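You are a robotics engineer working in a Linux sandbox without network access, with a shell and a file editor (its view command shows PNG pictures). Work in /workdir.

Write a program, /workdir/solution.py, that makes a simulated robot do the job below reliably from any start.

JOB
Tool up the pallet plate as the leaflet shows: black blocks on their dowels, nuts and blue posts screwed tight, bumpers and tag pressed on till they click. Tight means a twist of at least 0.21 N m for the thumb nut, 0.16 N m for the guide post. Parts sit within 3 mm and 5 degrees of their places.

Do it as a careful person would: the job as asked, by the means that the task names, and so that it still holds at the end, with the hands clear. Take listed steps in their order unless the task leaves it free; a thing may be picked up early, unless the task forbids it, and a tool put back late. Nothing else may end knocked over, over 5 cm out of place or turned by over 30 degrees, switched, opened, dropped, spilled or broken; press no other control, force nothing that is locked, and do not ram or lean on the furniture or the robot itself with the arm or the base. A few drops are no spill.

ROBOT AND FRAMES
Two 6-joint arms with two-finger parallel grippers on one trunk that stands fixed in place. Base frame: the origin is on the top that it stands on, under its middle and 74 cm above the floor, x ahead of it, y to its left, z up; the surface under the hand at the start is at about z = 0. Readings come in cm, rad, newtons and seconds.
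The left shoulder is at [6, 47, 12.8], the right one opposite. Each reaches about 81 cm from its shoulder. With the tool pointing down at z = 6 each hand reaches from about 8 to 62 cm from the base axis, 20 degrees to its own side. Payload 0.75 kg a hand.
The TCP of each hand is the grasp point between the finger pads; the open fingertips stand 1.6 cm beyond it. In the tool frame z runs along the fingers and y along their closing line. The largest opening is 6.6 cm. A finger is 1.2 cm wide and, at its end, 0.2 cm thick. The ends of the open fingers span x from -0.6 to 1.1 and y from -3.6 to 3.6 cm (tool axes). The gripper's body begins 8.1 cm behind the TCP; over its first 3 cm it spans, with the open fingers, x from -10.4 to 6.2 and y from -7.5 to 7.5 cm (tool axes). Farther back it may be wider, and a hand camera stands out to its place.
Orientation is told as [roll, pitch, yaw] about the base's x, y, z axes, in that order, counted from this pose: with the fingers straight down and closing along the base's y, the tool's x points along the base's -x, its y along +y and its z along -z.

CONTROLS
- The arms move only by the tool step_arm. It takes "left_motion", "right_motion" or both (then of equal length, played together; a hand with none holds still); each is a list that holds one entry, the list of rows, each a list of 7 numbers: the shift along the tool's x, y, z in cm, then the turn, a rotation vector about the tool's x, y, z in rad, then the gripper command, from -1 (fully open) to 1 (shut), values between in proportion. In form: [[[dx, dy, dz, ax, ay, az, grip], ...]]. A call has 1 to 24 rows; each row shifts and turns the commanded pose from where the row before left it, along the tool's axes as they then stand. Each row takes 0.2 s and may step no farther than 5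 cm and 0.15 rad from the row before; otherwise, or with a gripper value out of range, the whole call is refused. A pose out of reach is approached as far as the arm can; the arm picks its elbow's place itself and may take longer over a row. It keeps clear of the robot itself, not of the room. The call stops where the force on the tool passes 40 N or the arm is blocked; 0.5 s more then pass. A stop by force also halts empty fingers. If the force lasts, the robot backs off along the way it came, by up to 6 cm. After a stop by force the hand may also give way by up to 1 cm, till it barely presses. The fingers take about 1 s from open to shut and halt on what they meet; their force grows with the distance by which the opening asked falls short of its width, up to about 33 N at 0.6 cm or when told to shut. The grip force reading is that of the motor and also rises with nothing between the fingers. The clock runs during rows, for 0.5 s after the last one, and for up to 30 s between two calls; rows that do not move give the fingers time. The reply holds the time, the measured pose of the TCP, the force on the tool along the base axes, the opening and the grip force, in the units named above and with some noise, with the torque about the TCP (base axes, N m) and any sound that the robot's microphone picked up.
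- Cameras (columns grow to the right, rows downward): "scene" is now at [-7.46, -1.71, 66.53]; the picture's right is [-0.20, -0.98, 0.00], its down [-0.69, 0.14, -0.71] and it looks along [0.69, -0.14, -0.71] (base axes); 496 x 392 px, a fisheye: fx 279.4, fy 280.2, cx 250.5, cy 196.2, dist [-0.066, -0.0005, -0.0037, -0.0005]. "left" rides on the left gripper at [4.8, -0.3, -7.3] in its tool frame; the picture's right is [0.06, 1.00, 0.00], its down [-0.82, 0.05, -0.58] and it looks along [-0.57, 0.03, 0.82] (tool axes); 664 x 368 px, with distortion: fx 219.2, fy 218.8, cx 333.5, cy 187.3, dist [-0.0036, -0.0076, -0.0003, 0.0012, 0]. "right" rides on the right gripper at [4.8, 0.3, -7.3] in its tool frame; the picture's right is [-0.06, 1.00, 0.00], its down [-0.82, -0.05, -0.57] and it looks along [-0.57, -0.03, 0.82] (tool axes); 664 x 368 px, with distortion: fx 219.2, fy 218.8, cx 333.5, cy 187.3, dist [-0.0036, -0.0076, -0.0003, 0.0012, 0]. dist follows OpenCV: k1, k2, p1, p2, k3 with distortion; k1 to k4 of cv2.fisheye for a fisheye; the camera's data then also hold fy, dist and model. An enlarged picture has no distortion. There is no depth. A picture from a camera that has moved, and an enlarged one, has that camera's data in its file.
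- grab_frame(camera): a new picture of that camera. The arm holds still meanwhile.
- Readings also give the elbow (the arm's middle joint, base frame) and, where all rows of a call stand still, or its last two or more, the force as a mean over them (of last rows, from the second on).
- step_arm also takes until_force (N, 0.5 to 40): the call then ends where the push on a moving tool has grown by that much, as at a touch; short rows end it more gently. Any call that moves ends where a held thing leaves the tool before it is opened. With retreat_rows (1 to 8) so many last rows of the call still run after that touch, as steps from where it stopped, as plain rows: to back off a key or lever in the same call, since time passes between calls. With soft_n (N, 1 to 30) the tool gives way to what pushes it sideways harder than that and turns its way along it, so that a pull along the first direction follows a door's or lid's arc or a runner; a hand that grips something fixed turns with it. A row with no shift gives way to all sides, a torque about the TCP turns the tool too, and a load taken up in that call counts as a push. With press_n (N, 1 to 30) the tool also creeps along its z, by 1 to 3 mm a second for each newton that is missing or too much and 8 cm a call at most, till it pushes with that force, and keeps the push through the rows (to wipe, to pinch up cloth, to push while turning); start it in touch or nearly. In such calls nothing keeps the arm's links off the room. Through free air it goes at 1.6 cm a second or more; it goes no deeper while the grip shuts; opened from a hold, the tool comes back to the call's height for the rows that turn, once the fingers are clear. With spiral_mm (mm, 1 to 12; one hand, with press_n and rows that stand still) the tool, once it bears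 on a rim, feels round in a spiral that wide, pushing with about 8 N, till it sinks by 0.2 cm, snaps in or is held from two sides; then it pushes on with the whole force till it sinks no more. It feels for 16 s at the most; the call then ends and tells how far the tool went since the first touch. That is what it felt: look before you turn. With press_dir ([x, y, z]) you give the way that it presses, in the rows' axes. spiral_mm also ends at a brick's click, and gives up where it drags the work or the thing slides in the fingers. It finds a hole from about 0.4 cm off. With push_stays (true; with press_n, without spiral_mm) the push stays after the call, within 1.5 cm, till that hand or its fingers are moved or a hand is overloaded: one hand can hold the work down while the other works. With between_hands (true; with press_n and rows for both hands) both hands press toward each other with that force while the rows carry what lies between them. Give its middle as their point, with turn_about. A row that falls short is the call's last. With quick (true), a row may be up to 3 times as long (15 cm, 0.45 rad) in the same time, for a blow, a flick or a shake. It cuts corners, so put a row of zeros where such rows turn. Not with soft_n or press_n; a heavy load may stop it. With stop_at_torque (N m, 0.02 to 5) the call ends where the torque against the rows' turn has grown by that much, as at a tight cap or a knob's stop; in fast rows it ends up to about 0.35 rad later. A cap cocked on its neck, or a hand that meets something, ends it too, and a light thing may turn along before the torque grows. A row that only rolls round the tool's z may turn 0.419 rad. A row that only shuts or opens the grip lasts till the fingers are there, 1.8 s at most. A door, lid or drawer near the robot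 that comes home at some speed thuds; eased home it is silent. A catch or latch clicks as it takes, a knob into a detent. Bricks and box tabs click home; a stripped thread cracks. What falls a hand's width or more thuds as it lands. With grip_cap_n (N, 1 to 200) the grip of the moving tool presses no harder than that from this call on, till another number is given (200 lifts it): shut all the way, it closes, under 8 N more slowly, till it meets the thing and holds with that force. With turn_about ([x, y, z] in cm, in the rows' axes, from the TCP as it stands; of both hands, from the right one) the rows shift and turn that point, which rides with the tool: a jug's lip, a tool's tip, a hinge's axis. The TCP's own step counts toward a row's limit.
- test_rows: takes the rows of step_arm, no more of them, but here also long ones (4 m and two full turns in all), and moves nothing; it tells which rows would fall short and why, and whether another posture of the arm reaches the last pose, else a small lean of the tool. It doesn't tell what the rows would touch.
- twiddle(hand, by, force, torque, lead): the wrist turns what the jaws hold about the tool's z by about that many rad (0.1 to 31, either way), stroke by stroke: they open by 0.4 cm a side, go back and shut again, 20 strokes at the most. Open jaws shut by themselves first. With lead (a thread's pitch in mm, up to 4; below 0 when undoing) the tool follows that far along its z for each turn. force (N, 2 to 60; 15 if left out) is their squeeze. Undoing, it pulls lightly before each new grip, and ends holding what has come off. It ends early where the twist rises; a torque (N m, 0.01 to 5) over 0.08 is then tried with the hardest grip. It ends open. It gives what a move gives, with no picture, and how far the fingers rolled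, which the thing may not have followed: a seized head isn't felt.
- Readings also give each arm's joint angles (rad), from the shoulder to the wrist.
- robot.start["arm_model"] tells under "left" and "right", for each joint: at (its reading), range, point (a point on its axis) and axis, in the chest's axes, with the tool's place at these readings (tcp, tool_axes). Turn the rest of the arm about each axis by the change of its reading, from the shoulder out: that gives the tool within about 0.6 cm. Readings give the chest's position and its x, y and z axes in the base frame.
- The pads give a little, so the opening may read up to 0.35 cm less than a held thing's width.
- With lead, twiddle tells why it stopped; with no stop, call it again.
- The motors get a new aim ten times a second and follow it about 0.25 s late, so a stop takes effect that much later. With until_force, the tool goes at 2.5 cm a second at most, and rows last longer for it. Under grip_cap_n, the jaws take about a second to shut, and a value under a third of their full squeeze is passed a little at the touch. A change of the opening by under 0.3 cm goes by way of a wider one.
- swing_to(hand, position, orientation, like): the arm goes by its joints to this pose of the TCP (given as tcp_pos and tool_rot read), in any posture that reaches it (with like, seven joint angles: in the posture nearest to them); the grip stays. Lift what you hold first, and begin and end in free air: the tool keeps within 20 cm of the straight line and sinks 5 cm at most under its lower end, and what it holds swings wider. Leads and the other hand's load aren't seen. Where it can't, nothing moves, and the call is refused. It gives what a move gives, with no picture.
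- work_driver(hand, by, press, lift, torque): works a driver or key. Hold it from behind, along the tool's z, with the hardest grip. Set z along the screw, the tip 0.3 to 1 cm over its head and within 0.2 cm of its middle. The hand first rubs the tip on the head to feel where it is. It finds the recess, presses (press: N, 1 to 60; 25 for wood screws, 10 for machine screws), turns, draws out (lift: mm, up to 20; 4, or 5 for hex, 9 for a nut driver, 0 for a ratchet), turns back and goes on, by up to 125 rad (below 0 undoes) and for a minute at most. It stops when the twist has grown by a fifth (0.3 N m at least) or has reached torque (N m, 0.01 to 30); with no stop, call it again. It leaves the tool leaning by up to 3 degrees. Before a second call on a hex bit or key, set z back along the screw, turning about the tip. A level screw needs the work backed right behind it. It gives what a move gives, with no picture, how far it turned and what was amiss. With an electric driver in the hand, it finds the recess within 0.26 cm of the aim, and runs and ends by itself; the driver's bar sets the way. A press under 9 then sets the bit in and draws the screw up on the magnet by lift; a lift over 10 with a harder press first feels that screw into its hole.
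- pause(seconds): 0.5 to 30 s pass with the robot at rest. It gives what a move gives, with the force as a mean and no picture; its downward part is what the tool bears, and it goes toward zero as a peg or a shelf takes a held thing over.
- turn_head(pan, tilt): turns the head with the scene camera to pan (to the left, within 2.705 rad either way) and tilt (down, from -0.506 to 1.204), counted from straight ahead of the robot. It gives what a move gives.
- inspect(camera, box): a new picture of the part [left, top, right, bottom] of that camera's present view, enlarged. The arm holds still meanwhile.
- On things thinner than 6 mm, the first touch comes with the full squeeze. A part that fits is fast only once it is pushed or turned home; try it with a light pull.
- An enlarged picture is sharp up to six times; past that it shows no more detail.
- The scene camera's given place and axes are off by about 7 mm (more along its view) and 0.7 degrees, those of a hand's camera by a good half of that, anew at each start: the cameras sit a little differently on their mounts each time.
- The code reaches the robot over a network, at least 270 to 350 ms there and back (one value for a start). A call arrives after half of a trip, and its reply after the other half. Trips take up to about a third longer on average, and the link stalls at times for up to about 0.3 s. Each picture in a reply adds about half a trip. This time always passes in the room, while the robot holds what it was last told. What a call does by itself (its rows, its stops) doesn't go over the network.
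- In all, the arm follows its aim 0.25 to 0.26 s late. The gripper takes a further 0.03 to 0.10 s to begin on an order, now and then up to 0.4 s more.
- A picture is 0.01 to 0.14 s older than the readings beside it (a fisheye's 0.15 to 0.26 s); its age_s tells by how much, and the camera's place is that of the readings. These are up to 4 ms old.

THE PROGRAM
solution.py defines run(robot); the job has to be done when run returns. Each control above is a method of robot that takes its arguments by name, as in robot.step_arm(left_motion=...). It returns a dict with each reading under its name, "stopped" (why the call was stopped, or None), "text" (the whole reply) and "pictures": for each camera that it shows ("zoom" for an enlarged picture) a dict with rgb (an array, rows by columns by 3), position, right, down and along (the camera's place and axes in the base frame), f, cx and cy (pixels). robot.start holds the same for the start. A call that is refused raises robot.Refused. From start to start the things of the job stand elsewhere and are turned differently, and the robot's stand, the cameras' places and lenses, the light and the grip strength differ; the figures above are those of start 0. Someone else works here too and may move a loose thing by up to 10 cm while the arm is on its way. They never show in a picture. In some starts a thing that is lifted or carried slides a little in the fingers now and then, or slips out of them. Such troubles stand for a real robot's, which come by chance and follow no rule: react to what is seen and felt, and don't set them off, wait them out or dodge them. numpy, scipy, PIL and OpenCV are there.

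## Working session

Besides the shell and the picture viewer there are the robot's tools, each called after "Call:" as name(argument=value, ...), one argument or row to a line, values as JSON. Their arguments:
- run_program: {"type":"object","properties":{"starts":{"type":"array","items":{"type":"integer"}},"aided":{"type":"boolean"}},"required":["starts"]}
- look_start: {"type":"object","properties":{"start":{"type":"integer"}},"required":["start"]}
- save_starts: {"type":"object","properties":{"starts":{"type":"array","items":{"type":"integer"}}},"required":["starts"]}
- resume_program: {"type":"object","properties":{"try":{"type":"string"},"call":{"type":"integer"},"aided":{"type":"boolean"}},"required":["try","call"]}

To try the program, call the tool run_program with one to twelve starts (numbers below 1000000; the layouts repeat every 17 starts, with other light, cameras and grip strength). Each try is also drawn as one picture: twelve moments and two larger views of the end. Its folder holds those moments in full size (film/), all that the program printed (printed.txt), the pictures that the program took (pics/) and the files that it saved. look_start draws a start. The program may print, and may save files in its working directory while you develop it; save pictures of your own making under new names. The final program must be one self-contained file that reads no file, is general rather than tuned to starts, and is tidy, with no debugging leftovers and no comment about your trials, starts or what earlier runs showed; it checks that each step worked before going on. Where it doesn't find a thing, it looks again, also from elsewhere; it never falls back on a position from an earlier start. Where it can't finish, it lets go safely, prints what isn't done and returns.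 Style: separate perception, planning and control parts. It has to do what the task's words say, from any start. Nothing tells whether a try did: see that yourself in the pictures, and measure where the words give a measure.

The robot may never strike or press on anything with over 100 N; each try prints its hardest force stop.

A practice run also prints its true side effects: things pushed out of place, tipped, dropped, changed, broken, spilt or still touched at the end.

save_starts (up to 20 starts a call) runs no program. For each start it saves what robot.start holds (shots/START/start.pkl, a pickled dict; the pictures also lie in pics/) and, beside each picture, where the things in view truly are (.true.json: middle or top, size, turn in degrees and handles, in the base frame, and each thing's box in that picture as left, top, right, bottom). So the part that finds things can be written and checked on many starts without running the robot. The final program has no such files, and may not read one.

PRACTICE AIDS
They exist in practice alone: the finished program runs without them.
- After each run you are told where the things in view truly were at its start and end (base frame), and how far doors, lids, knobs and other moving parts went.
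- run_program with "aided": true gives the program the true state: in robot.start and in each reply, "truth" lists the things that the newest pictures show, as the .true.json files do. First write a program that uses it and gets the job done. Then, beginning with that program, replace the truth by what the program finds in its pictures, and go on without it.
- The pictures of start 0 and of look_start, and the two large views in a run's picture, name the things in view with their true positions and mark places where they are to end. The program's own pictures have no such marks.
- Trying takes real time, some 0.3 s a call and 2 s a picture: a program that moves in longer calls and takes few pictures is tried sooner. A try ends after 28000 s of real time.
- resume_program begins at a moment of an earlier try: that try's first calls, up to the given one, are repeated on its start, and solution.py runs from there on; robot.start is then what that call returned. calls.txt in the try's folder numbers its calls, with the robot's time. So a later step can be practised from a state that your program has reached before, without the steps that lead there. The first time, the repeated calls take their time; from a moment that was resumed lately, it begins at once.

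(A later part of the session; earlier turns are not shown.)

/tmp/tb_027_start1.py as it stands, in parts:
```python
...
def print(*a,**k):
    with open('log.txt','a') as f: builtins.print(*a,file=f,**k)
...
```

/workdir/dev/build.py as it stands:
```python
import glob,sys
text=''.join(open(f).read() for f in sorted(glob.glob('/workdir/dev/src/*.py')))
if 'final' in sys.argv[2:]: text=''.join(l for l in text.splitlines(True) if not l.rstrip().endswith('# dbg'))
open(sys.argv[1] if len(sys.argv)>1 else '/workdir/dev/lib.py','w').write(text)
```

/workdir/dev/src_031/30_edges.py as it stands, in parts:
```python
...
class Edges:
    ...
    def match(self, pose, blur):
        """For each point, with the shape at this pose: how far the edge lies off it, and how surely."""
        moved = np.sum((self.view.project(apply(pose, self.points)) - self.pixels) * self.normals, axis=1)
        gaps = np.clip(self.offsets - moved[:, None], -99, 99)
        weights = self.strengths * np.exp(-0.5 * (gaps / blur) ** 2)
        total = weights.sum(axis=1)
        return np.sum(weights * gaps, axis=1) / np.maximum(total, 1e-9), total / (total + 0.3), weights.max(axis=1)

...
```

View /workdir/runs/031_start105/film.png

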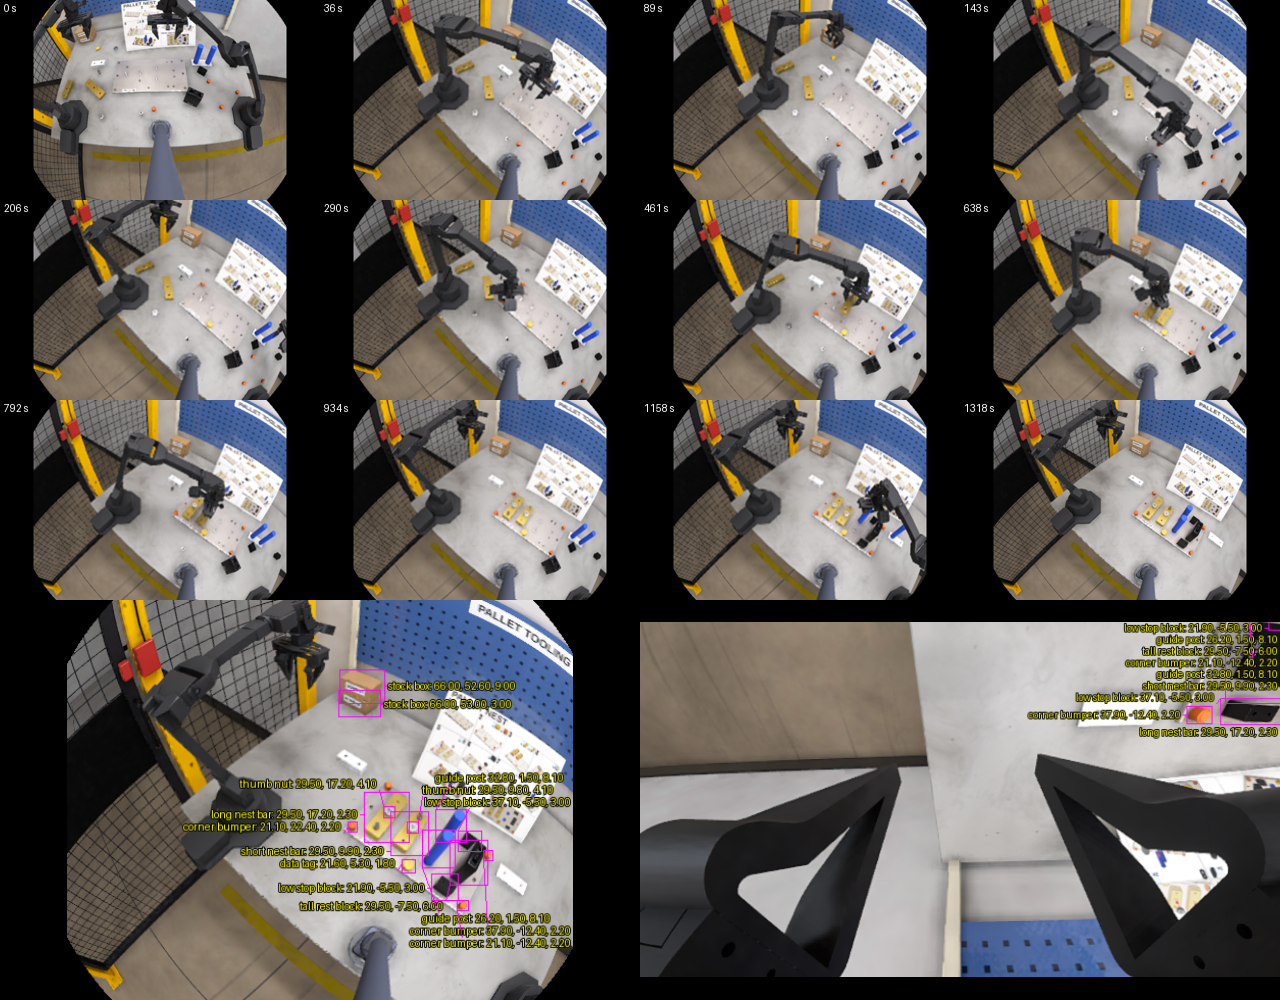

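```bash
cd /workdir && cat dev/src/80_hand.py
```

```text
# ======================================================================================
# Control: a hand that fetches parts and fits them
# ======================================================================================

def around(part, margin):
    """Points that span a part and so many cm of its surroundings."""
    hull = apply(part.pose, part.shape.hull)
    return np.vstack([hull + (x, y, 0) for x in (-margin, margin) for y in (-margin, margin)])


class Hand:
    """An arm at work in the world. `grasp` is the pose of the held part in the tool's frame."""

    WIDE = [60, 0, 604, 300]
    SURE = 0.35
    ROLL_END = 2.85

    def __init__(self, arm, world):
        self.arm, self.world = arm, world
        self.part = self.grasp = self.width = None
        self.slipped = False
        self.home = tool_at(32, arm.side * 49, 28, 0)

    def planner(self, part=None):
        return Planner(self.arm.calibration, self.world, part or self.part)

    @property
    def held(self):
        """The pose of the part in the hand."""
        return self.arm.tool @ self.grasp

    def holding_at(self, pose):
        """The tool's pose that gives the held part this one."""
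        return pose @ inverse(self.grasp)

    def offset(self, seat):
        """Where the held part's foot is, counted from its seat."""
        return self.held[:3, 3] - seat[:3, 3]

    # Moving about

    def travel(self, goal, opening=None):
        """Goes to a pose by a way that keeps the hand and its load clear of everything."""
        arm, planner = self.arm, self.planner()
        posture = planner.posture(goal, slack=0.07)
        if posture is None:
            raise Setback("a pose is out of reach")
        way = planner.way(arm.goal, posture, max(arm.opening, opening or 0), self.part and (self.part.shape, self.grasp))
        if opening is not None:
            arm.grip = grip_for(opening)
        arm.trim[:] = 0
        arm.go(*way, pace=3.0)

    def rise(self, height, pace=1.5):
        planner, start = self.planner(), self.arm.wanted
        poses = [planner.lifted(start, step) for step in np.linspace(0, height, int(height) + 2)[1:]]
        if self.arm.goal[4] > Chain.STRAIGHTEST:
            poses = [pose for pose in map(planner.within_reach, poses) if pose is not None]
        self.arm.go(*poses, pace=pace)

    def park(self):
        if np.linalg.norm(self.arm.tool[:3, 3] - self.home[:3, 3]) > 5:
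            self.travel(self.home, OPEN)

    # Fetching

    def look_round(self, place, yaw, height):
        """Notes the parts that the hand's camera sees about a place."""
        self.travel(self.planner().lookout(place, yaw, height), OPEN)
        view = self.arm.look(self.WIDE)
        keep('round', view)  # dbg
        refresh(view, self.world)
        return view

    def measure(self, part, radius):
        """Finds a part close to where it is believed to be, or strikes it off."""
        view = self.arm.look(points=around(part, radius))
        fit = find_standing(view, part, self.world.others(part), radius)
        show('measure ' + part.kind, view, fit, part.shape, part.pose)  # dbg
        if fit.score < self.SURE:
            self.world.lose(part)
            raise Setback("it is not where it was seen")
        part.pose = levelled(fit.pose)

    def close_up(self, part, place, yaw):
        """A picture of a part and its surroundings, from over a place."""
        self.travel(self.planner().lookout(place, yaw, max(13, SHAPES[part.kind].height + 4)), OPEN)
        self.arm.settle()
        return self.arm.look(points=around(part, 2.5))

    def examine(self, part):
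        """Finds out how a part stands that may have fallen, by looks from above and from both its ends."""
        world, others = self.world, self.world.others(part)
        view = self.close_up(part, part.place, self.planner().bearing(part.place))
        guesses = guess_stances(view, world, part)
        if not guesses:
            raise Setback("it is not where it seemed to be")
        weights = weigh_stances(view, guesses, others)
        likely = replace(guesses[weights[:, 0].argmax()])
        show('examine ' + part.kind, view, fit_standing(view, likely, likely.pose, others, 3), likely.shape, likely.pose)  # dbg
        for end in (likely.pose, likely.pose @ HALF_TURN):
            view = self.close_up(likely, apply(end, (-likely.shape.radius - 2, 0, 0)), yaw_of(end))
            weights += weigh_stances(view, guesses, others)
            g = guesses[weights[:, 0].argmax()]; show('examine ' + part.kind, view, fit_standing(view, g, g.pose, others, 3), g.shape, g.pose)  # dbg
        best = weights[:, 0].argmax()
        print('   examined', part.kind, [(g.stance, round(yaw_of(g.pose), 1), round(w[0]), round(w[1] / 3, 2)) for g, w in sorted(zip(guesses, weights), key=lambda o: -o[1][0])[:12]], guesses[best].place.round(1), round(tilt_of(guesses[best].pose), 2))  # dbg
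        if weights[best, 1] / 3 < 0.25:
            raise Setback("it is not where it seemed to be")
        part.stance, part.pose, part.doubtful = guesses[best].stance, guesses[best].pose, False

    def locate(self, part, grip):
        """Looks at a part and its neighbours from above."""
        self.look_round(part.place, yaw_of(part.pose @ grip @ TOOL_DOWN), max(14, part.shape.height + 5))
        self.measure(part, 3.0)

    def can_take(self, part, grip):
        """Asks the robot whether the fingers would get down there, with a little to spare."""
        planner = self.planner(part)
        outward = np.append(planner.outward(part.place), 0)
        tool = shifted(part.pose @ grip, -0.3 * outward - (0, 0, 0.3))
        way_in, way_down = ([joints for pose in poses if (joints := planner.posture(pose)) is not None] for poses in (
            [shifted(planner.backed_off(tool, height), 4 * outward) for height in (12, 6)],
            [planner.backed_off(tool, height) for height in (5, 3.5, 2, 1, 0)]))
        if way_down and self.arm.could_pass(way_in, way_down, opening_for(part.shape, grip)):
            return True
        part.barred_grips.append(part.pose @ grip)
        return False

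    def reach_for(self, part, grip):
        """Brings the open fingers down round a part."""
        arm, planner, planned, opening = self.arm, self.planner(), part.pose, opening_for(part.shape, grip)
        top = part.shape.height - grip[2, 3]
        hover = planner.within_reach(planner.backed_off(planned @ grip, max(top + 4.5, 3.5)))
        if hover is None:
            raise Setback("it is out of reach")
        self.travel(hover, min(opening + 0.7, OPEN))
        self.measure(part, 1.5)
        change = twist_of(inverse(planned) @ part.pose)
        if np.linalg.norm(change[:2]) > 1.2 or abs(change[5]) > 0.2:
            raise Setback("it has moved")
        tool = part.pose @ grip
        part.failed_grips.append(tool)
        part.touched, arm.grip = True, grip_for(opening)
        arm.go(planner.backed_off(tool, max(top + 2.5, 2.5)), planner.lifted(tool, 2.05), pace=1.0)
        arm.poise(planner.lifted(tool, 0.75), planner.slant(tool))
        if arm.sink(tool, np.array([0, 0, 0.8]), 0, planner.slant(tool))[-1, 2] > 0.3:
            raise Setback("the fingers do not get down to it")

    def take(self, part, grip):
        """Grips a part, lifts it a little unless it is on its thread, and checks the hold."""
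        arm = self.arm
        self.reach_for(part, grip)
        arm.set_opening(0)
        self.part, self.grasp, self.width = part, inverse(arm.tool) @ part.pose, breadth(part.shape, grip)
        self.grasp[1, 3], self.slipped = 0, False
        if abs(arm.opening - self.width + 0.1) > 0.4:
            part.doubtful = True
            if arm.opening < 0.3:
                self.world.lose(part)
            self.release()
            raise Setback("the fingers have not closed on it")
        part.failed_grips.clear()
        if not self.world.is_on_thread(part):
            self.rise(2.5, pace=1.0)
        self.measure_hold()
        if self.slipped:
            self.let_go()
            raise Setback("it has slipped in the fingers")

    def turn_up(self):
        """Takes the held part to be in its next stance toward upright, in which it is then set down."""
        part = self.part
        part.stance, frame = part.righted(inverse(self.grasp))
        self.grasp = self.grasp @ frame
        part.pose, part.doubtful = self.held, True

    def has_lost_hold(self):
        self.arm.settle()
        return self.arm.opening < self.width - 0.5

    def forget(self):
        """Returns the part that is no longer held, with the pose that it last had."""
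        part, self.part.pose, self.part = self.part, self.held, None
        return part

    def withdraw(self):
        """Goes straight up and clear of a part that has left the fingers, and takes it to be below them."""
        part = self.forget()
        level = self.world.level(part.place)
        part.pose = upright(*part.place[:2], part.place[2] if 0 < part.place[2] - level < 1.5 else level, yaw_of(part.pose))
        part.doubtful = True
        self.rise(max(part.place[2] + part.shape.height + 5 - self.arm.tool[2, 3], 1))

    def measure_hold(self):
        """Measures how the part sits in the fingers. It has slipped if it has sunk far or cannot be made out."""
        arm, part, believed = self.arm, self.part, self.held
        if arm.opening < self.width - 0.5:
            raise Setback("it has left the fingers")
        view = arm.look(points=apply(believed, part.shape.hull), least=170)
        fit = find_held(view, part.shape, believed, arm.tool)
        show('held ' + part.kind, view, fit, part.shape, believed)  # dbg
        if fit.score > self.SURE:
            self.grasp = inverse(arm.tool) @ fit.pose
        part.pose = self.held
        self.slipped |= fit.score <= self.SURE or part.place[2] < believed[2, 3] - 1.2
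        print('     grasp', self.grasp[:3, 3], np.degrees(self.grasp[:2, 2]).round(1), arm.opening)  # dbg

    def check_hold(self):
        self.measure_hold()
        if self.slipped:
            raise Setback("it has slipped in the fingers")

    def lift_off(self):
        """Takes the held part up again. One that has slipped is taken to hang as low as the fingers could hold it."""
        self.rise(2 + self.part.handling.entry)
        if self.slipped:
            above_pads = apply(self.held, self.part.shape.hull)[:, 2].max() - apply(self.arm.tool, PAD_MIDDLE)[2]
            self.grasp = inverse(self.arm.tool) @ raised(self.held, -above_pads)

    def release(self):
        arm, part = self.arm, self.forget()
        arm.add_rest(1)
        arm.set_opening(min(self.width + 1.2, OPEN))
        self.rise(max(part.shape.height - self.grasp[2, 3] + 4.5, 3.5))

    def put_down(self, pose):
        """Stands the held part on the bench or the plate."""
        arm, part = self.arm, self.part
        self.travel(self.holding_at(raised(pose, 2.3)))
        self.measure_hold()
        if self.slipped:
            return self.let_go()
        arm.poise(self.holding_at(raised(pose, 0.9)))
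        arm.sink(self.holding_at(raised(pose, -0.7)), self.grasp[:3, 3], 1.0)
        if self.offset(pose)[2] > 0.35:
            arm.press(6)
        if self.offset(pose)[2] > 0.45 + 0.5 * tilt_of(arm.tool @ TOOL_DOWN):
            self.world.fixtures.append(Thing("snag", pose))
            raise Setback("something is in the way where it was to be set down")
        arm.add_ease()
        self.release()
        part.pose = upright(*part.place[:2], pose[2, 3], yaw_of(part.pose))

    def let_go(self):
        """Lowers the held part onto whatever is below it, and opens the fingers."""
        try:
            self.arm.sink(raised(self.arm.tool, 0.8 - self.arm.tool[2, 3]), self.grasp[:3, 3], np.inf)
        finally:
            self.arm.add_ease()
            self.arm.set_opening(min(self.width + 1.2, OPEN))
            self.withdraw()

    # Mounting

    def mount(self, seat):
        """Fits and fastens the held part. It counts as mounted once it is heard, felt or seen to sit."""
        arm, part, fastening = self.arm, self.part, self.part.handling.fastening
        mounting = self.planner().mounting(inverse(self.grasp), seat)
        if mounting is None:
            raise Setback("it cannot be brought to its seat as it is held")
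        seen = upright(*part.place[:2], seat[2, 3]) if self.world.is_on_thread(part) else self.insert(mounting[1])
        if fastening == "screw":
            print(f"The {part.kind} is tightened to {self.screw(seen):.2f} N m.")
        if fastening == "click":
            arm.press(20)
        else:
            arm.add_ease()
        screwed_home = fastening == "screw" and abs(self.offset(seen)[2]) < 0.2
        self.release()
        if fastening == "click" and not arm.clicked:
            self.press_on(part, seen)
        clicked_home = fastening == "click" and arm.clicked
        if not (screwed_home or clicked_home):
            self.check_seated(part, seen)
        part.pose, part.mounted = mounting[1], True
        print(f"The {part.kind} {'has clicked home' if clicked_home else 'is in its place'}.")

    def sight(self, seat, number):
        """Looks at the seat from beside it, with the part out of the way. Returns it as seen from there."""
        arm, part = self.arm, self.part
        targets, pose = self.world.targets(part.shape, seat)
        stands = self.planner().stands(seat, self.grasp, arm.opening, apply(pose, targets.hull))
        self.travel(stands[2 * number % len(stands)])
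        self.check_hold()
        arm.settle()
        close, wide = arm.look(points=apply(pose, targets.hull), least=150), arm.look([90, 0, 574, 270])
        seat = find_seat(wide, close, self.world, seat, targets, pose, (part.shape, self.held))
        self.travel(self.holding_at(raised(seat, part.handling.entry + 2.2)))
        return seat

    def insert(self, seat):
        """Taps for the peg or the hole till the part slides down. Returns the seat as it was seen."""
        arm, handling = self.arm, self.part.handling
        search, turn = Search(), 0.0
        turns_to_try = itertools.cycle([0.018, -0.018, 0, 0.035, -0.035, 0])
        for tap in range(20):
            if tap % 4 == 0:
                seen = self.sight(seat, tap // 4)
            aim = shifted(seen, (*search.best(), 0)) @ upright(0, 0, 0, turn)
            arm.clicked = False
            arm.poise(self.holding_at(raised(aim, handling.entry + 0.9)))
            track = arm.sink(self.holding_at(raised(aim, -0.3)), self.grasp[:3, 3], handling.entry + 0.3)
            self.check_hold()
            if not arm.clicked and handling.engaged < self.offset(seen)[2] < handling.entry - 0.2:
                arm.press(15 if handling.fastening == "click" else 10)
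                self.check_hold()
            height = self.offset(seen)[2]
            touch = search.best() + track[np.argmax(track[:, 2] < track[-1, 2] + 0.1), :2]
            print('   tap', tap, 'aim', (search.best() * 10).round(1), turn, 'touch', (touch * 10).round(1), 'at', (self.offset(seen) * 10).round(1))  # dbg
            if height < handling.engaged or (arm.clicked and handling.fastening == "click"):
                return seen
            on_top = height > handling.entry - 0.25
            if on_top:
                search.missed(touch)
            if handling.period and (tap % 3 == 2 or not on_top):
                turn = next(turns_to_try)
            arm.add_ease()
            arm.go(raised(arm.wanted, handling.entry + 1.2 - height), pace=0.8)
        raise Setback("it does not go onto its seat")

    def press_on(self, part, seat):
        """Presses a part that sits on its peg with the shut fingers till it clicks."""
        arm, tips = self.arm, np.array([0.38, 0, 1.6])
        top = tool_at(*apply(seat, (0, 0, part.shape.height)), yaw_of(arm.wanted @ TOOL_DOWN)) @ pose_of(-tips)
        arm.set_opening(0)
        for force in (22, 30):
            arm.poise(raised(top, 1.2))
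            arm.sink(raised(top, -0.3), tips, 0.9)
            arm.press(force)
            arm.go(raised(top, 3.5))
            if arm.clicked:
                break
        arm.set_opening(OPEN)

    def follow_thread(self, seat, turn):
        """Takes the held part to have gone down its thread by this turn, whether or not the hand has followed."""
        part = self.part
        part.pose = upright(*seat[:2, 3], max(part.place[2] - THREAD_PITCH * turn / (2 * np.pi), seat[2, 3]))
        self.grasp = inverse(self.arm.tool) @ part.pose

    def regrip(self):
        """Takes a new, upright grip on a part that is on its thread, with the wrist turned all the way back."""
        arm, part = self.arm, self.part
        hold = min(part.handling.holds, key=lambda hold: abs(hold - self.grasp[2, 3]))
        arm.add_opening(self.width + 0.8)
        arm.trim[:5] -= 0.5 * (arm.joints - arm.goal)[:5]
        arm.add_path([part.pose @ grip_of(part.handling, hold, yaw_of(arm.wanted @ TOOL_DOWN))], lead_on=False)
        arm.add_roll(-self.ROLL_END - arm.roll)
        arm.add_opening(0)
        arm.run()
        self.grasp = inverse(arm.tool) @ part.pose
        if arm.opening < self.width - 0.5:
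            raise Setback("it has left the fingers")

    def screw(self, seat):
        """Runs a part down its thread stroke by stroke, and tightens it. Returns the twist that it has taken."""
        arm, axis, roll = self.arm, pose_of(self.held[:3, 3]), self.arm.roll
        angles = np.arange(0.13, self.ROLL_END - roll, 0.13)
        arm.add_path([axis @ upright(0, 0, 0, -angle) @ inverse(axis) @ arm.wanted for angle in angles], lead_on=False)
        arm.run(stop_at_torque=0.2)
        self.follow_thread(seat, arm.roll - roll)
        idle = [np.clip(abs(arm.twist), 0.1, 0.2)]
        print('   first stroke', (self.offset(seat) * 10).round(1), arm.twist, arm.reply[arm.hand + '_contact_force'])  # dbg
        for _ in range(14):
            self.regrip()
            arm.add_roll(self.ROLL_END - arm.roll, 0.41 if self.offset(seat)[2] > 0.15 else 0.2)
            arm.run(stop_at_torque=0.15)
            print('   stroke', round(arm.roll, 2), (self.offset(seat) * 10).round(1), self.grasp[:3, 3], arm.twist, arm.reply[arm.hand + '_contact_force'], arm.reply['t'])  # dbg
            self.follow_thread(seat, arm.roll + self.ROLL_END)
            if not arm.reply["stopped"] and arm.twist < np.median(idle) + 0.12:
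                idle.append(arm.twist)
            elif (twist := self.tighten(seat, np.median(idle))) > 1.05 * self.part.handling.tight:
                self.measure_hold()
                print('   tight at', (self.offset(seat) * 10).round(1))  # dbg
                return twist
        raise Setback("it does not get tight")

    def tighten(self, seat, idle):
        """Turns on slowly till the twist is well over the one asked, or the fingers slip.
        Returns the most twist beyond `idle`, the reading while the part turns freely."""
        arm, tight = self.arm, self.part.handling.tight
        most = 0
        for _ in range(3):
            self.regrip()
            twists = [0]
            while arm.roll < self.ROLL_END - 0.15 and most < 1.4 * tight:
                arm.add_roll(0.12, 0.045)
                arm.add_rest(2)
                arm.run()
                arm.expect_free_air()
                twists.append(arm.twist - idle)
                most = max(most, twists[-1])
                if max(twists) > 0.1 and len(twists) - np.argmax(twists) > 4:
                    break
            self.follow_thread(seat, arm.roll + self.ROLL_END)
            print('   tighten', np.round(twists, 2), 'idle', idle, (self.offset(seat) * 10).round(1), arm.opening)  # dbg
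            if most >= 1.4 * tight or max(twists) < 0.1:
                break
        return most

    def check_seated(self, part, seat):
        """Looks whether a part stands level on its seat, if need be from a second side."""
        arm = self.arm
        for _ in range(2):
            view = arm.look(points=apply(seat, part.shape.hull), least=250)
            fit = fit_shape([view], part.shape, seat, np.r_[[0.3] * 3, [0.02] * 3],
                            others=self.world.others(part), reach=view.focal / 40)
            show('seated', view, fit, part.shape, seat)  # dbg
            if fit.score > self.SURE and np.linalg.norm(fit.pose[:3, 3] - seat[:3, 3]) < 0.4 and tilt_of(fit.pose) < 0.08:
                return
            self.travel(self.planner().lookout(seat[:3, 3], yaw_of(arm.wanted @ TOOL_DOWN) + 1, arm.wanted[2, 3] + 2))
        raise Setback("it is not seen in its place")
```

```bash
cd /workdir && sed -n 1,5p runs/031_start106/calls.txt; awk 'NR>=195 && NR<=330' runs/031_start106/calls.txt | tr '\n' ';' | cut -c1-6000; cat dev/src/70_arm.py
```

```text
1 1.7 s swing_to
2 3.9 s swing_to
3 5.5 s turn_head
4 5.9 s inspect
5 8.1 s turn_head
195 338.8 s step_arm;196 339.9 s step_arm;197 341.2 s step_arm;198 343.1 s step_arm;199 343.5 s inspect;200 347.2 s step_arm;201 347.6 s inspect;202 349.0 s step_arm;203 349.4 s inspect;204 349.9 s inspect;205 355.6 s step_arm;206 356.7 s swing_to;207 358.4 s step_arm;208 359.6 s step_arm;209 360.7 s step_arm;210 361.8 s step_arm;211 362.9 s step_arm;212 364.0 s step_arm;213 365.1 s step_arm;214 366.2 s step_arm;215 366.6 s inspect;216 368.3 s step_arm;217 369.4 s swing_to;218 370.9 s step_arm;219 372.8 s step_arm;220 379.3 s step_arm;221 384.0 s step_arm;222 384.4 s inspect;223 385.4 s inspect;224 386.8 s test_rows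;225 388.8 s step_arm;226 389.1 s inspect;227 391.4 s step_arm;228 392.5 s swing_to;229 394.2 s step_arm;230 395.3 s step_arm;231 396.4 s step_arm;232 397.5 s step_arm;233 399.0 s step_arm;234 400.9 s step_arm;235 401.3 s inspect;236 406.3 s step_arm;237 406.7 s inspect;238 408.0 s step_arm;239 408.4 s inspect;240 408.9 s inspect;241 411.5 s step_arm;242 412.6 s swing_to;243 414.3 s step_arm;244 415.3 s step_arm;245 416.4 s step_arm;246 417.5 s step_arm;247 418.6 s step_arm;248 419.6 s step_arm;249 420.7 s step_arm;250 421.8 s step_arm;251 422.9 s step_arm;252 423.3 s inspect;253 425.1 s step_arm;254 426.2 s swing_to;255 427.7 s step_arm;256 429.6 s step_arm;257 437.7 s step_arm;258 438.1 s inspect;259 438.9 s inspect;260 441.3 s test_rows;261 443.7 s step_arm;262 444.1 s inspect;263 446.5 s step_arm;264 447.6 s swing_to;265 449.3 s step_arm;266 450.4 s step_arm;267 451.5 s step_arm;268 452.6 s step_arm;269 453.9 s step_arm;270 455.8 s step_arm;271 456.1 s inspect;272 460.5 s step_arm;273 460.9 s inspect;274 462.1 s step_arm;275 462.5 s inspect;276 463.1 s inspect;277 465.7 s step_arm;278 466.8 s swing_to;279 468.5 s step_arm;280 469.6 s step_arm;281 470.6 s step_arm;282 471.7 s step_arm;283 472.8 s step_arm;284 473.9 s step_arm;285 475.0 s step_arm;286 476.1 s step_arm;287 477.2 s step_arm;288 477.6 s inspect;289 479.3 s step_arm;290 480.4 s swing_to;291 481.9 s step_arm;292 483.8 s step_arm;293 485.3 s step_arm;294 486.9 s swing_to;295 488.6 s step_arm;296 489.7 s step_arm;297 490.8 s step_arm;298 491.9 s step_arm;299 492.9 s step_arm;300 494.0 s step_arm;301 495.5 s step_arm;302 496.6 s swing_to;303 498.5 s step_arm;304 499.6 s swing_to;305 501.3 s step_arm;306 502.4 s step_arm;307 503.5 s step_arm;308 504.6 s step_arm;309 505.6 s step_arm;310 506.8 s step_arm;311 508.2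 s step_arm;312 509.4 s swing_to;313 511.2 s step_arm;314 513.5 s step_arm;315 513.9 s inspect;316 519.2 s step_arm;317 523.5 s step_arm;318 523.9 s inspect;319 524.7 s inspect;320 526.0 s test_rows;321 527.9 s step_arm;322 528.3 s inspect;323 530.7 s step_arm;324 531.9 s swing_to;325 533.6 s step_arm;326 534.6 s step_arm;327 535.7 s step_arm;328 536.8 s step_arm;329 538.6 s step_arm;330 540.5 s step_arm;


# ======================================================================================
# Control: one arm
# ======================================================================================

def read_tool(reply, hand):
    turn = Rotation.from_euler("xyz", reply[hand + "_tool_rot"]).as_rotvec()
    return pose_of(reply[hand + "_tcp_pos"], turn) @ TOOL_DOWN


def zoom_box(pixels, size, least):
    """The part of a picture that holds these pixels and is at least so wide."""
    low, high = pixels.min(axis=0), pixels.max(axis=0)
    half = np.minimum(np.maximum((high - low) / 2, least / 2 * size / size[0]), size / 2)
    middle = np.clip((low + high) / 2, half, size - half)
    return [int(round(value)) for value in (*(middle - half), *(middle + half))]


class Arm:
    """Moves a tool to true poses. A joint sags and sticks short of its aim, so each aim is set
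    beyond the goal by the joint's friction band and against its sag. What error is left is
    trimmed out from the readings. The `add_` methods gather rows, and `run` plays them."""

    BAND = np.array([4.5, 10.0, 8.0, 1.5, 1.5, 5.0]) * 1e-3
    SAG = np.array([0.017, 0.009])

    def __init__(self, robot, hand):
        self.robot, self.hand = robot, hand
        start = robot.start
        chest = pose_of(start["chest position"])
        chest[:3, :3] = Rotation.from_matrix(np.transpose(start["chest axes"])).as_matrix()
        self.chain = Chain(start["arm_model"][hand], chest)
        self.side = np.sign(self.chain.shoulder[1])
        self.lens = View(start["pictures"][hand])
        self.calibration = Calibration(self.chain, inverse(read_tool(start, hand)) @ self.lens.read)
        self.grip = -1.0
        self.rows = []
        self.clicked = False
        self.reply = self.joints = None
        self.aim = self.goal = self.heading = self.trim = None
        self.note(start)
        self.lose_aim()

    @property
    def tool(self):
        return self.calibration.tool(self.joints)

    @property
    def wanted(self):
        return self.calibration.tool(self.goal)

    @property
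    def opening(self):
        return self.reply[self.hand + "_width"]

    @property
    def push(self):
        """The force with which the tool bears down, with the joints' friction."""
        return self.reply[self.hand + "_contact_force"][2]

    @property
    def twist(self):
        """The torque with which the wrist turns clockwise, seen from above, with its own friction."""
        return self.reply[self.hand + "_ft_torque"][2]

    @property
    def roll(self):
        """The wrist's turn about the tool's z from the middle of its range."""
        return self.goal[5] * self.chain.handedness[5]

    def note(self, reply):
        self.reply = reply
        for sound in re.findall(r"snap|click|pop", " ".join(re.findall(r"heard:.*", reply["text"]))):
            self.clicked = sound != "pop"
        told = np.array(reply[self.hand + "_joint angles"])[Chain.JOINTS]
        solved = self.chain.solve(read_tool(reply, self.hand), told)
        self.joints = told if solved is None else solved
        return reply

    def command(self, goal):
        sag = np.r_[0, self.SAG * self.chain.leverage(goal), 0, 0, 0]
        return self.chain.forward(goal - sag + self.BAND * self.heading + self.trim)

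    def lose_aim(self):
        """A call that is stopped leaves an aim that holds the tool about where it is."""
        self.goal, self.heading, self.trim = self.joints, np.zeros(6), np.zeros(6)
        self.aim = self.command(self.joints)

    def swing(self, goal):
        """Goes through free air by the joints, which also tells the aim anew."""
        self.heading, self.trim = np.clip((goal - self.joints) / 0.01, -1, 1), np.zeros(6)
        aim = self.command(goal)
        turn = Rotation.from_matrix((aim @ TOOL_DOWN)[:3, :3]).as_euler("xyz")
        try:
            self.note(self.robot.swing_to(hand=self.hand, position=aim[:3, 3].tolist(), orientation=turn.tolist(),
                                          like=np.insert(goal, 2, 0).tolist()))
        except self.robot.Refused:
            self.add_aim(aim)
            self.run()
        self.aim, self.goal = aim, goal
        self.expect_free_air()

    def expect_free_air(self):
        if self.reply["stopped"] or "out of reach" in self.reply["text"]:
            self.lose_aim()
        if self.reply["stopped"]:
            raise Setback("the arm was " + self.reply["stopped"])

    def joints_for(self, pose):
        joints = self.calibration.joints(pose, self.goal)
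        if joints is None:
            raise Setback("a pose is out of reach")
        return joints

    def could_pass(self, way_in, postures, opening):
        """Whether the robot, which keeps clear of itself, would let the arm pass through these
        postures, when it comes by way of those others."""
        way = way_in + postures
        aims = [self.aim, *map(self.command, [*np.linspace(self.goal, way[0], 8)[1:-1], *way])]
        rows = [[*twist_of(inverse(first) @ second).tolist(), grip_for(opening)] for first, second in zip(aims, aims[1:])]
        text = self.robot.test_rows(**{self.hand + "_motion": [rows]})["text"]
        short = re.findall(r"\d+", " ".join(re.findall(r"fall short: row ([\d, ]+)", text)))
        return all(int(row) <= len(rows) - len(postures) for row in short)

    def add_step(self, step):
        self.rows.append([*map(float, step), self.grip])
        self.aim = self.aim @ from_twist(step)

    def add_aim(self, aim):
        start = self.aim
        step = twist_of(inverse(start) @ aim)
        pieces = int(max(np.linalg.norm(step[:3]) / 4.9, np.linalg.norm(step[3:]) / 0.148)) + 1
        for k in range(1, pieces + 1):
            self.add_step(twist_of(inverse(self.aim) @ start @ from_twist(step * k / pieces)))

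    def add_path(self, path, lead_on=True):
        """One row for each of these true poses. With `lead_on` the aims make up for the friction."""
        goals = [self.goal]
        for pose in path:
            goals.append(self.calibration.joints(pose, goals[-1]))
            if goals[-1] is None:
                raise Setback("a pose is out of reach")
        for goal in goals[1:]:
            self.heading = np.clip(self.heading + (goal - self.goal) / 1.5e-3, -1, 1) * lead_on
            self.goal = goal
            self.add_aim(self.command(goal))

    def add_ease(self):
        """Takes the push off whatever the tool bears on."""
        self.goal, self.heading, self.trim = self.joints, np.zeros(6), np.zeros(6)
        self.add_aim(self.command(self.goal))

    def add_rest(self, rows):
        for _ in range(rows):
            self.add_step(np.zeros(6))

    def add_roll(self, angle, pace=0.41):
        rows = int(abs(angle) / pace) + 1
        for _ in range(rows):
            self.add_step(np.r_[0, 0, 0, 0, 0, angle / rows])
        self.goal = self.goal + np.r_[0, 0, 0, 0, 0, angle] * self.chain.handedness

    def add_opening(self, opening):
        self.grip = grip_for(opening)
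        self.add_rest(1)

    def run(self, **options):
        """Plays the gathered rows, in as many calls as it takes, till one is stopped."""
        rows, self.rows = self.rows, []
        for first in range(0, len(rows), 24):
            reply = self.note(self.robot.step_arm(**{self.hand + "_motion": [rows[first:first + 24]]}, **options))
            if reply["stopped"] or "press_n" in options:
                self.lose_aim()
                break
        return self.reply

    def follow(self, path, **options):
        self.add_path(path)
        return self.run(**options)

    def go(self, *poses, pace=1.5):
        """Moves through free air, straight from pose to pose."""
        self.follow(paced([self.wanted, *poses], pace))
        self.expect_free_air()

    def settle(self):
        self.add_rest(1)
        self.run()

    def set_opening(self, opening):
        self.add_opening(opening)
        return self.run()

    def wrist_turn(self, point, shift):
        """The turn of the wrist's joints, which hardly stick, that shifts a point of the tool sideways."""
        rates = self.chain.jacobian(self.joints)
        sweep = (rates[:3] + cross(rates[3:].T, self.tool[:3, :3] @ point).T)[:2, 3:5]
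        return np.r_[0, 0, 0, np.linalg.solve(sweep.T @ sweep + 4 * np.eye(2), sweep.T @ shift), 0]

    def poise(self, goal, slant=0.0):
        """Comes to a pose from above, so that every joint is ready to go on down."""
        self.swing(self.joints_for(shifted(goal, 1.3 * (UP + slant))))
        self.go(goal, pace=0.8)

    def sink(self, goal, point, steered, slant=0.0):
        """Goes down to a pose in steps, till it is there or is held up. While a point of the tool is
        more than `steered` above its goal, the wrist keeps it on its line. Returns the track of
        that point, counted from that line and from the goal's height."""
        def astray():
            offset = apply(self.tool, point) - apply(goal, point)
            return offset - offset[2] * slant

        track, asked = [astray()], [0.0]
        while track[-1][2] > 0.06:
            if track[-1][2] > steered:
                self.trim -= self.wrist_turn(point, np.clip(track[-1][:2], -0.3, 0.3))
            step = np.clip(track[-1][2], 0.15, 0.25 if track[-1][2] > steered else 0.35)
            self.follow([shifted(self.wanted, -step * (UP + slant))])
            self.expect_free_air()
            track.append(astray())
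            asked.append(asked[-1] + step)
            lags = np.array(asked) + np.array(track)[:, 2]
            lag = lags[-1] - lags[-4:].min()
            if (lag > 0.3 and self.push > 4) or (lag > 0.15 and self.push > 9) or lags[-1] - lags.min() > 1.2:
                break
        print('      sink', *[(t * 10).round(1) for t in track[-5:]], 'F', self.push, 't', self.reply['t'])  # dbg
        return np.array(track)

    def press(self, force):
        """Pushes straight down with so many newtons, then eases off."""
        self.add_rest(3)
        self.run(press_n=force, press_dir=(-self.aim[2, :3]).tolist())
        self.swing(self.joints)

    def look(self, box=None, points=None, least=100):
        """An enlarged picture of this part of the hand camera's view, or of these points."""
        if box is None:
            self.lens.pose = self.tool @ self.calibration.mount
            box = zoom_box(self.lens.project(points), self.lens.size, least)
        view = View(self.robot.inspect(camera=self.hand, box=box)["pictures"]["zoom"])
        view.pose = self.tool @ self.calibration.mount
        for piece in Fingers(self.opening).pieces():
            outline = np.clip(view.project(apply(self.tool, piece)), -4000, 4000)
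            cv2.fillConvexPoly(view.blind, cv2.convexHull(np.round(outline).astype(np.int32)), 1)
        view.blind = cv2.dilate(view.blind, np.ones((5, 5), np.uint8))
        return view
```

```bash
cd /workdir && cp solution.py dev/final_031.py && cat > solution.py <<'EOF'
import numpy as np
def run(robot):
    s = robot.start
    print(s["text"][:600])
    hand = min(("left", "right"), key=lambda h: s[h + "_tcp_pos"][2])
    print(hand, s[hand + "_tcp_pos"], s[hand + "_tool_rot"], s[hand + "_width"], s[hand + "_joint angles"])
    for k in range(14):
        r = robot.step_arm(**{hand + "_motion": [[[0, 0, -0.2, 0, 0, 0, 1], [0, 0, 0, 0, 0, 0, 1], [0, 0, 0, 0, 0, 0, 1]]]})
        heard = [l for l in r["text"].splitlines() if "heard" in l]
        print(k, r[hand + "_tcp_pos"], r[hand + "_contact_force"], r[hand + "_width"], r["stopped"], heard)
    robot.grab_frame(camera=hand)
EOF
```

```text
(no output)
```

Call:
resume_program(
  try="031_start106",
  call=290,
)

```text
start 106: the program ran to its end; ended at 494 s after 15 calls; force stops 0; side effects: nest bumper is still touched; picture: runs/032_start106/film.png
truly, at the start (base frame, cm): long nest bar middle [22.1, 35.2, 1.1], turned 0.0 degrees; locating pin middle [47.2, 40.0, 2.2], turned 149.0 degrees; low stop block middle [9.7, -1.4, 1.8], turned -167.0 degrees; short nest bar middle [23.4, 51.2, 1.1], turned -121.0 degrees; locating pin middle [47.6, 35.7, 2.2], turned -56.0 degrees; low stop block middle [17.0, -21.6, 1.8], turned 55.0 degrees; tall rest block middle [26.3, -38.9, 4.8], turned 92.0 degrees; thumb nut middle [43.2, 25.5, 0.8], turned -156.0 degrees; thumb nut middle [33.0, 54.6, 0.8], turned 135.0 degrees; guide post middle [37.5, -20.4, 7.7], turned -90.0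 degrees; guide post middle [37.5, -27.6, 7.7], turned -90.0 degrees; corner bumper middle [44.2, -32.9, 1.0], turned 93.0 degrees; corner bumper middle [20.0, -31.9, 1.0], turned -138.0 degrees; corner bumper middle [24.7, -26.2, 1.0], turned 126.0 degrees; corner bumper middle [11.9, -36.5, 1.0], turned -12.0 degrees; data tag middle [42.1, 50.7, 0.6], turned 29.0 degrees
truly, at the end (base frame, cm): long nest bar middle [22.1, 35.2, 1.1], turned 0.0 degrees; low stop block middle [9.7, -1.4, 1.8], turned -167.0 degrees; short nest bar middle [23.4, 51.2, 1.1], turned -121.0 degrees; locating pin middle [47.6, 35.7, 2.2], turned -56.0 degrees; low stop block middle [17.0, -21.6, 1.8], turned 55.0 degrees; tall rest block middle [26.3, -38.9, 4.8], turned 92.0 degrees; thumb nut middle [43.2, 25.5, 0.8], turned -156.0 degrees; thumb nut middle [33.0, 54.6, 0.8], turned 135.0 degrees; guide post middle [37.5, -20.4, 7.7], turned -90.0 degrees; guide post middle [37.5, -27.6, 7.7], turned -90.0 degrees; corner bumper middle [21.1, 22.4, 2.2], turned -147.0 degrees; corner bumper middle [37.9, -12.4, 2.2], turned 157.0 degrees; corner bumper middle [37.9, 22.4, 2.2], turned 64.0 degrees; corner bumper middle [21.0, -11.3, 4.3], turned 31.0 degrees; data tag middle [21.6, 5.3, 1.8], turned -149.0 degrees; leaflet middle [56.5, -3.4, 13.3], turned -84.0 degrees
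t: 472.8
left_tcp_pos: [31.33, 49.48, 28.22]
left_tool_rot: [0.065, 0.014, -0.017]
left_contact_force: [0.2, -0.3, -0.1]
left_ft_torque: [-0.01, -0.03, 0.04]
left_width: 6.61
left_grasp_force: 0.0
left_joint angles: [-0.045, -0.325, 0.0, 1.728, -0.066, 1.749, -0.075]
left_elbow: [2.19, 46.95, 43.07]
right_tcp_pos: [21.68, -12.34, 3.62]
right_tool_rot: [-0.024, 0.513, 1.811]
right_contact_force: [-1.7, -5.8, 1.1]
right_ft_torque: [0.13, -0.02, 0.04]
right_width: 1.87
right_grasp_force: 28.9
right_joint angles: [1.286, 0.515, 0.0, 1.58, -0.271, 1.494, -0.449]
right_elbow: [11.69, -27.77, 35.82]

right [21.68, -12.34, 3.62] [-0.024, 0.513, 1.811] 1.87 [1.286, 0.515, 0.0, 1.58, -0.271, 1.494, -0.449]
0 [21.68, -12.34, 3.62] [-1.8, -5.7, -1.8] 1.87 None []
1 [21.68, -12.34, 3.62] [-1.5, -8.6, -4.1] 1.87 None []
2 [21.68, -12.34, 3.62] [-1.7, -12.0, -6.5] 1.87 None []
3 [21.65, -12.26, 3.85] [-1.6, -7.3, -2.1] 1.87 None ['heard: pop']
4 [21.66, -12.27, 3.93] [-2.2, -7.6, -3.6] 1.87 None []
5 [21.65, -12.29, 4.03] [0.1, -4.8, -4.4] 1.87 None []
6 [21.68, -12.24, 4.21] [-0.7, -6.8, -5.2] 1.87 None []
7 [21.68, -12.26, 4.4] [-1.8, -11.0, -3.2] 1.87 None []
8 [21.67, -12.17, 4.59] [-1.8, -8.2, -3.1] 1.87 None []
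9 [21.58, -11.81, 4.84] [-0.6, -5.1, -2.5] 1.87 None []
10 [21.6, -11.66, 4.96] [-0.7, -5.6, -3.9] 1.87 None []
11 [21.6, -11.49, 5.25] [-1.7, -7.4, -1.7] 1.87 None []
12 [21.61, -11.38, 5.37] [-1.9, -7.5, -2.9] 1.87 None []
13 [21.56, -11.27, 5.63] [-1.0, -7.0, -2.5] 1.87 None []
```

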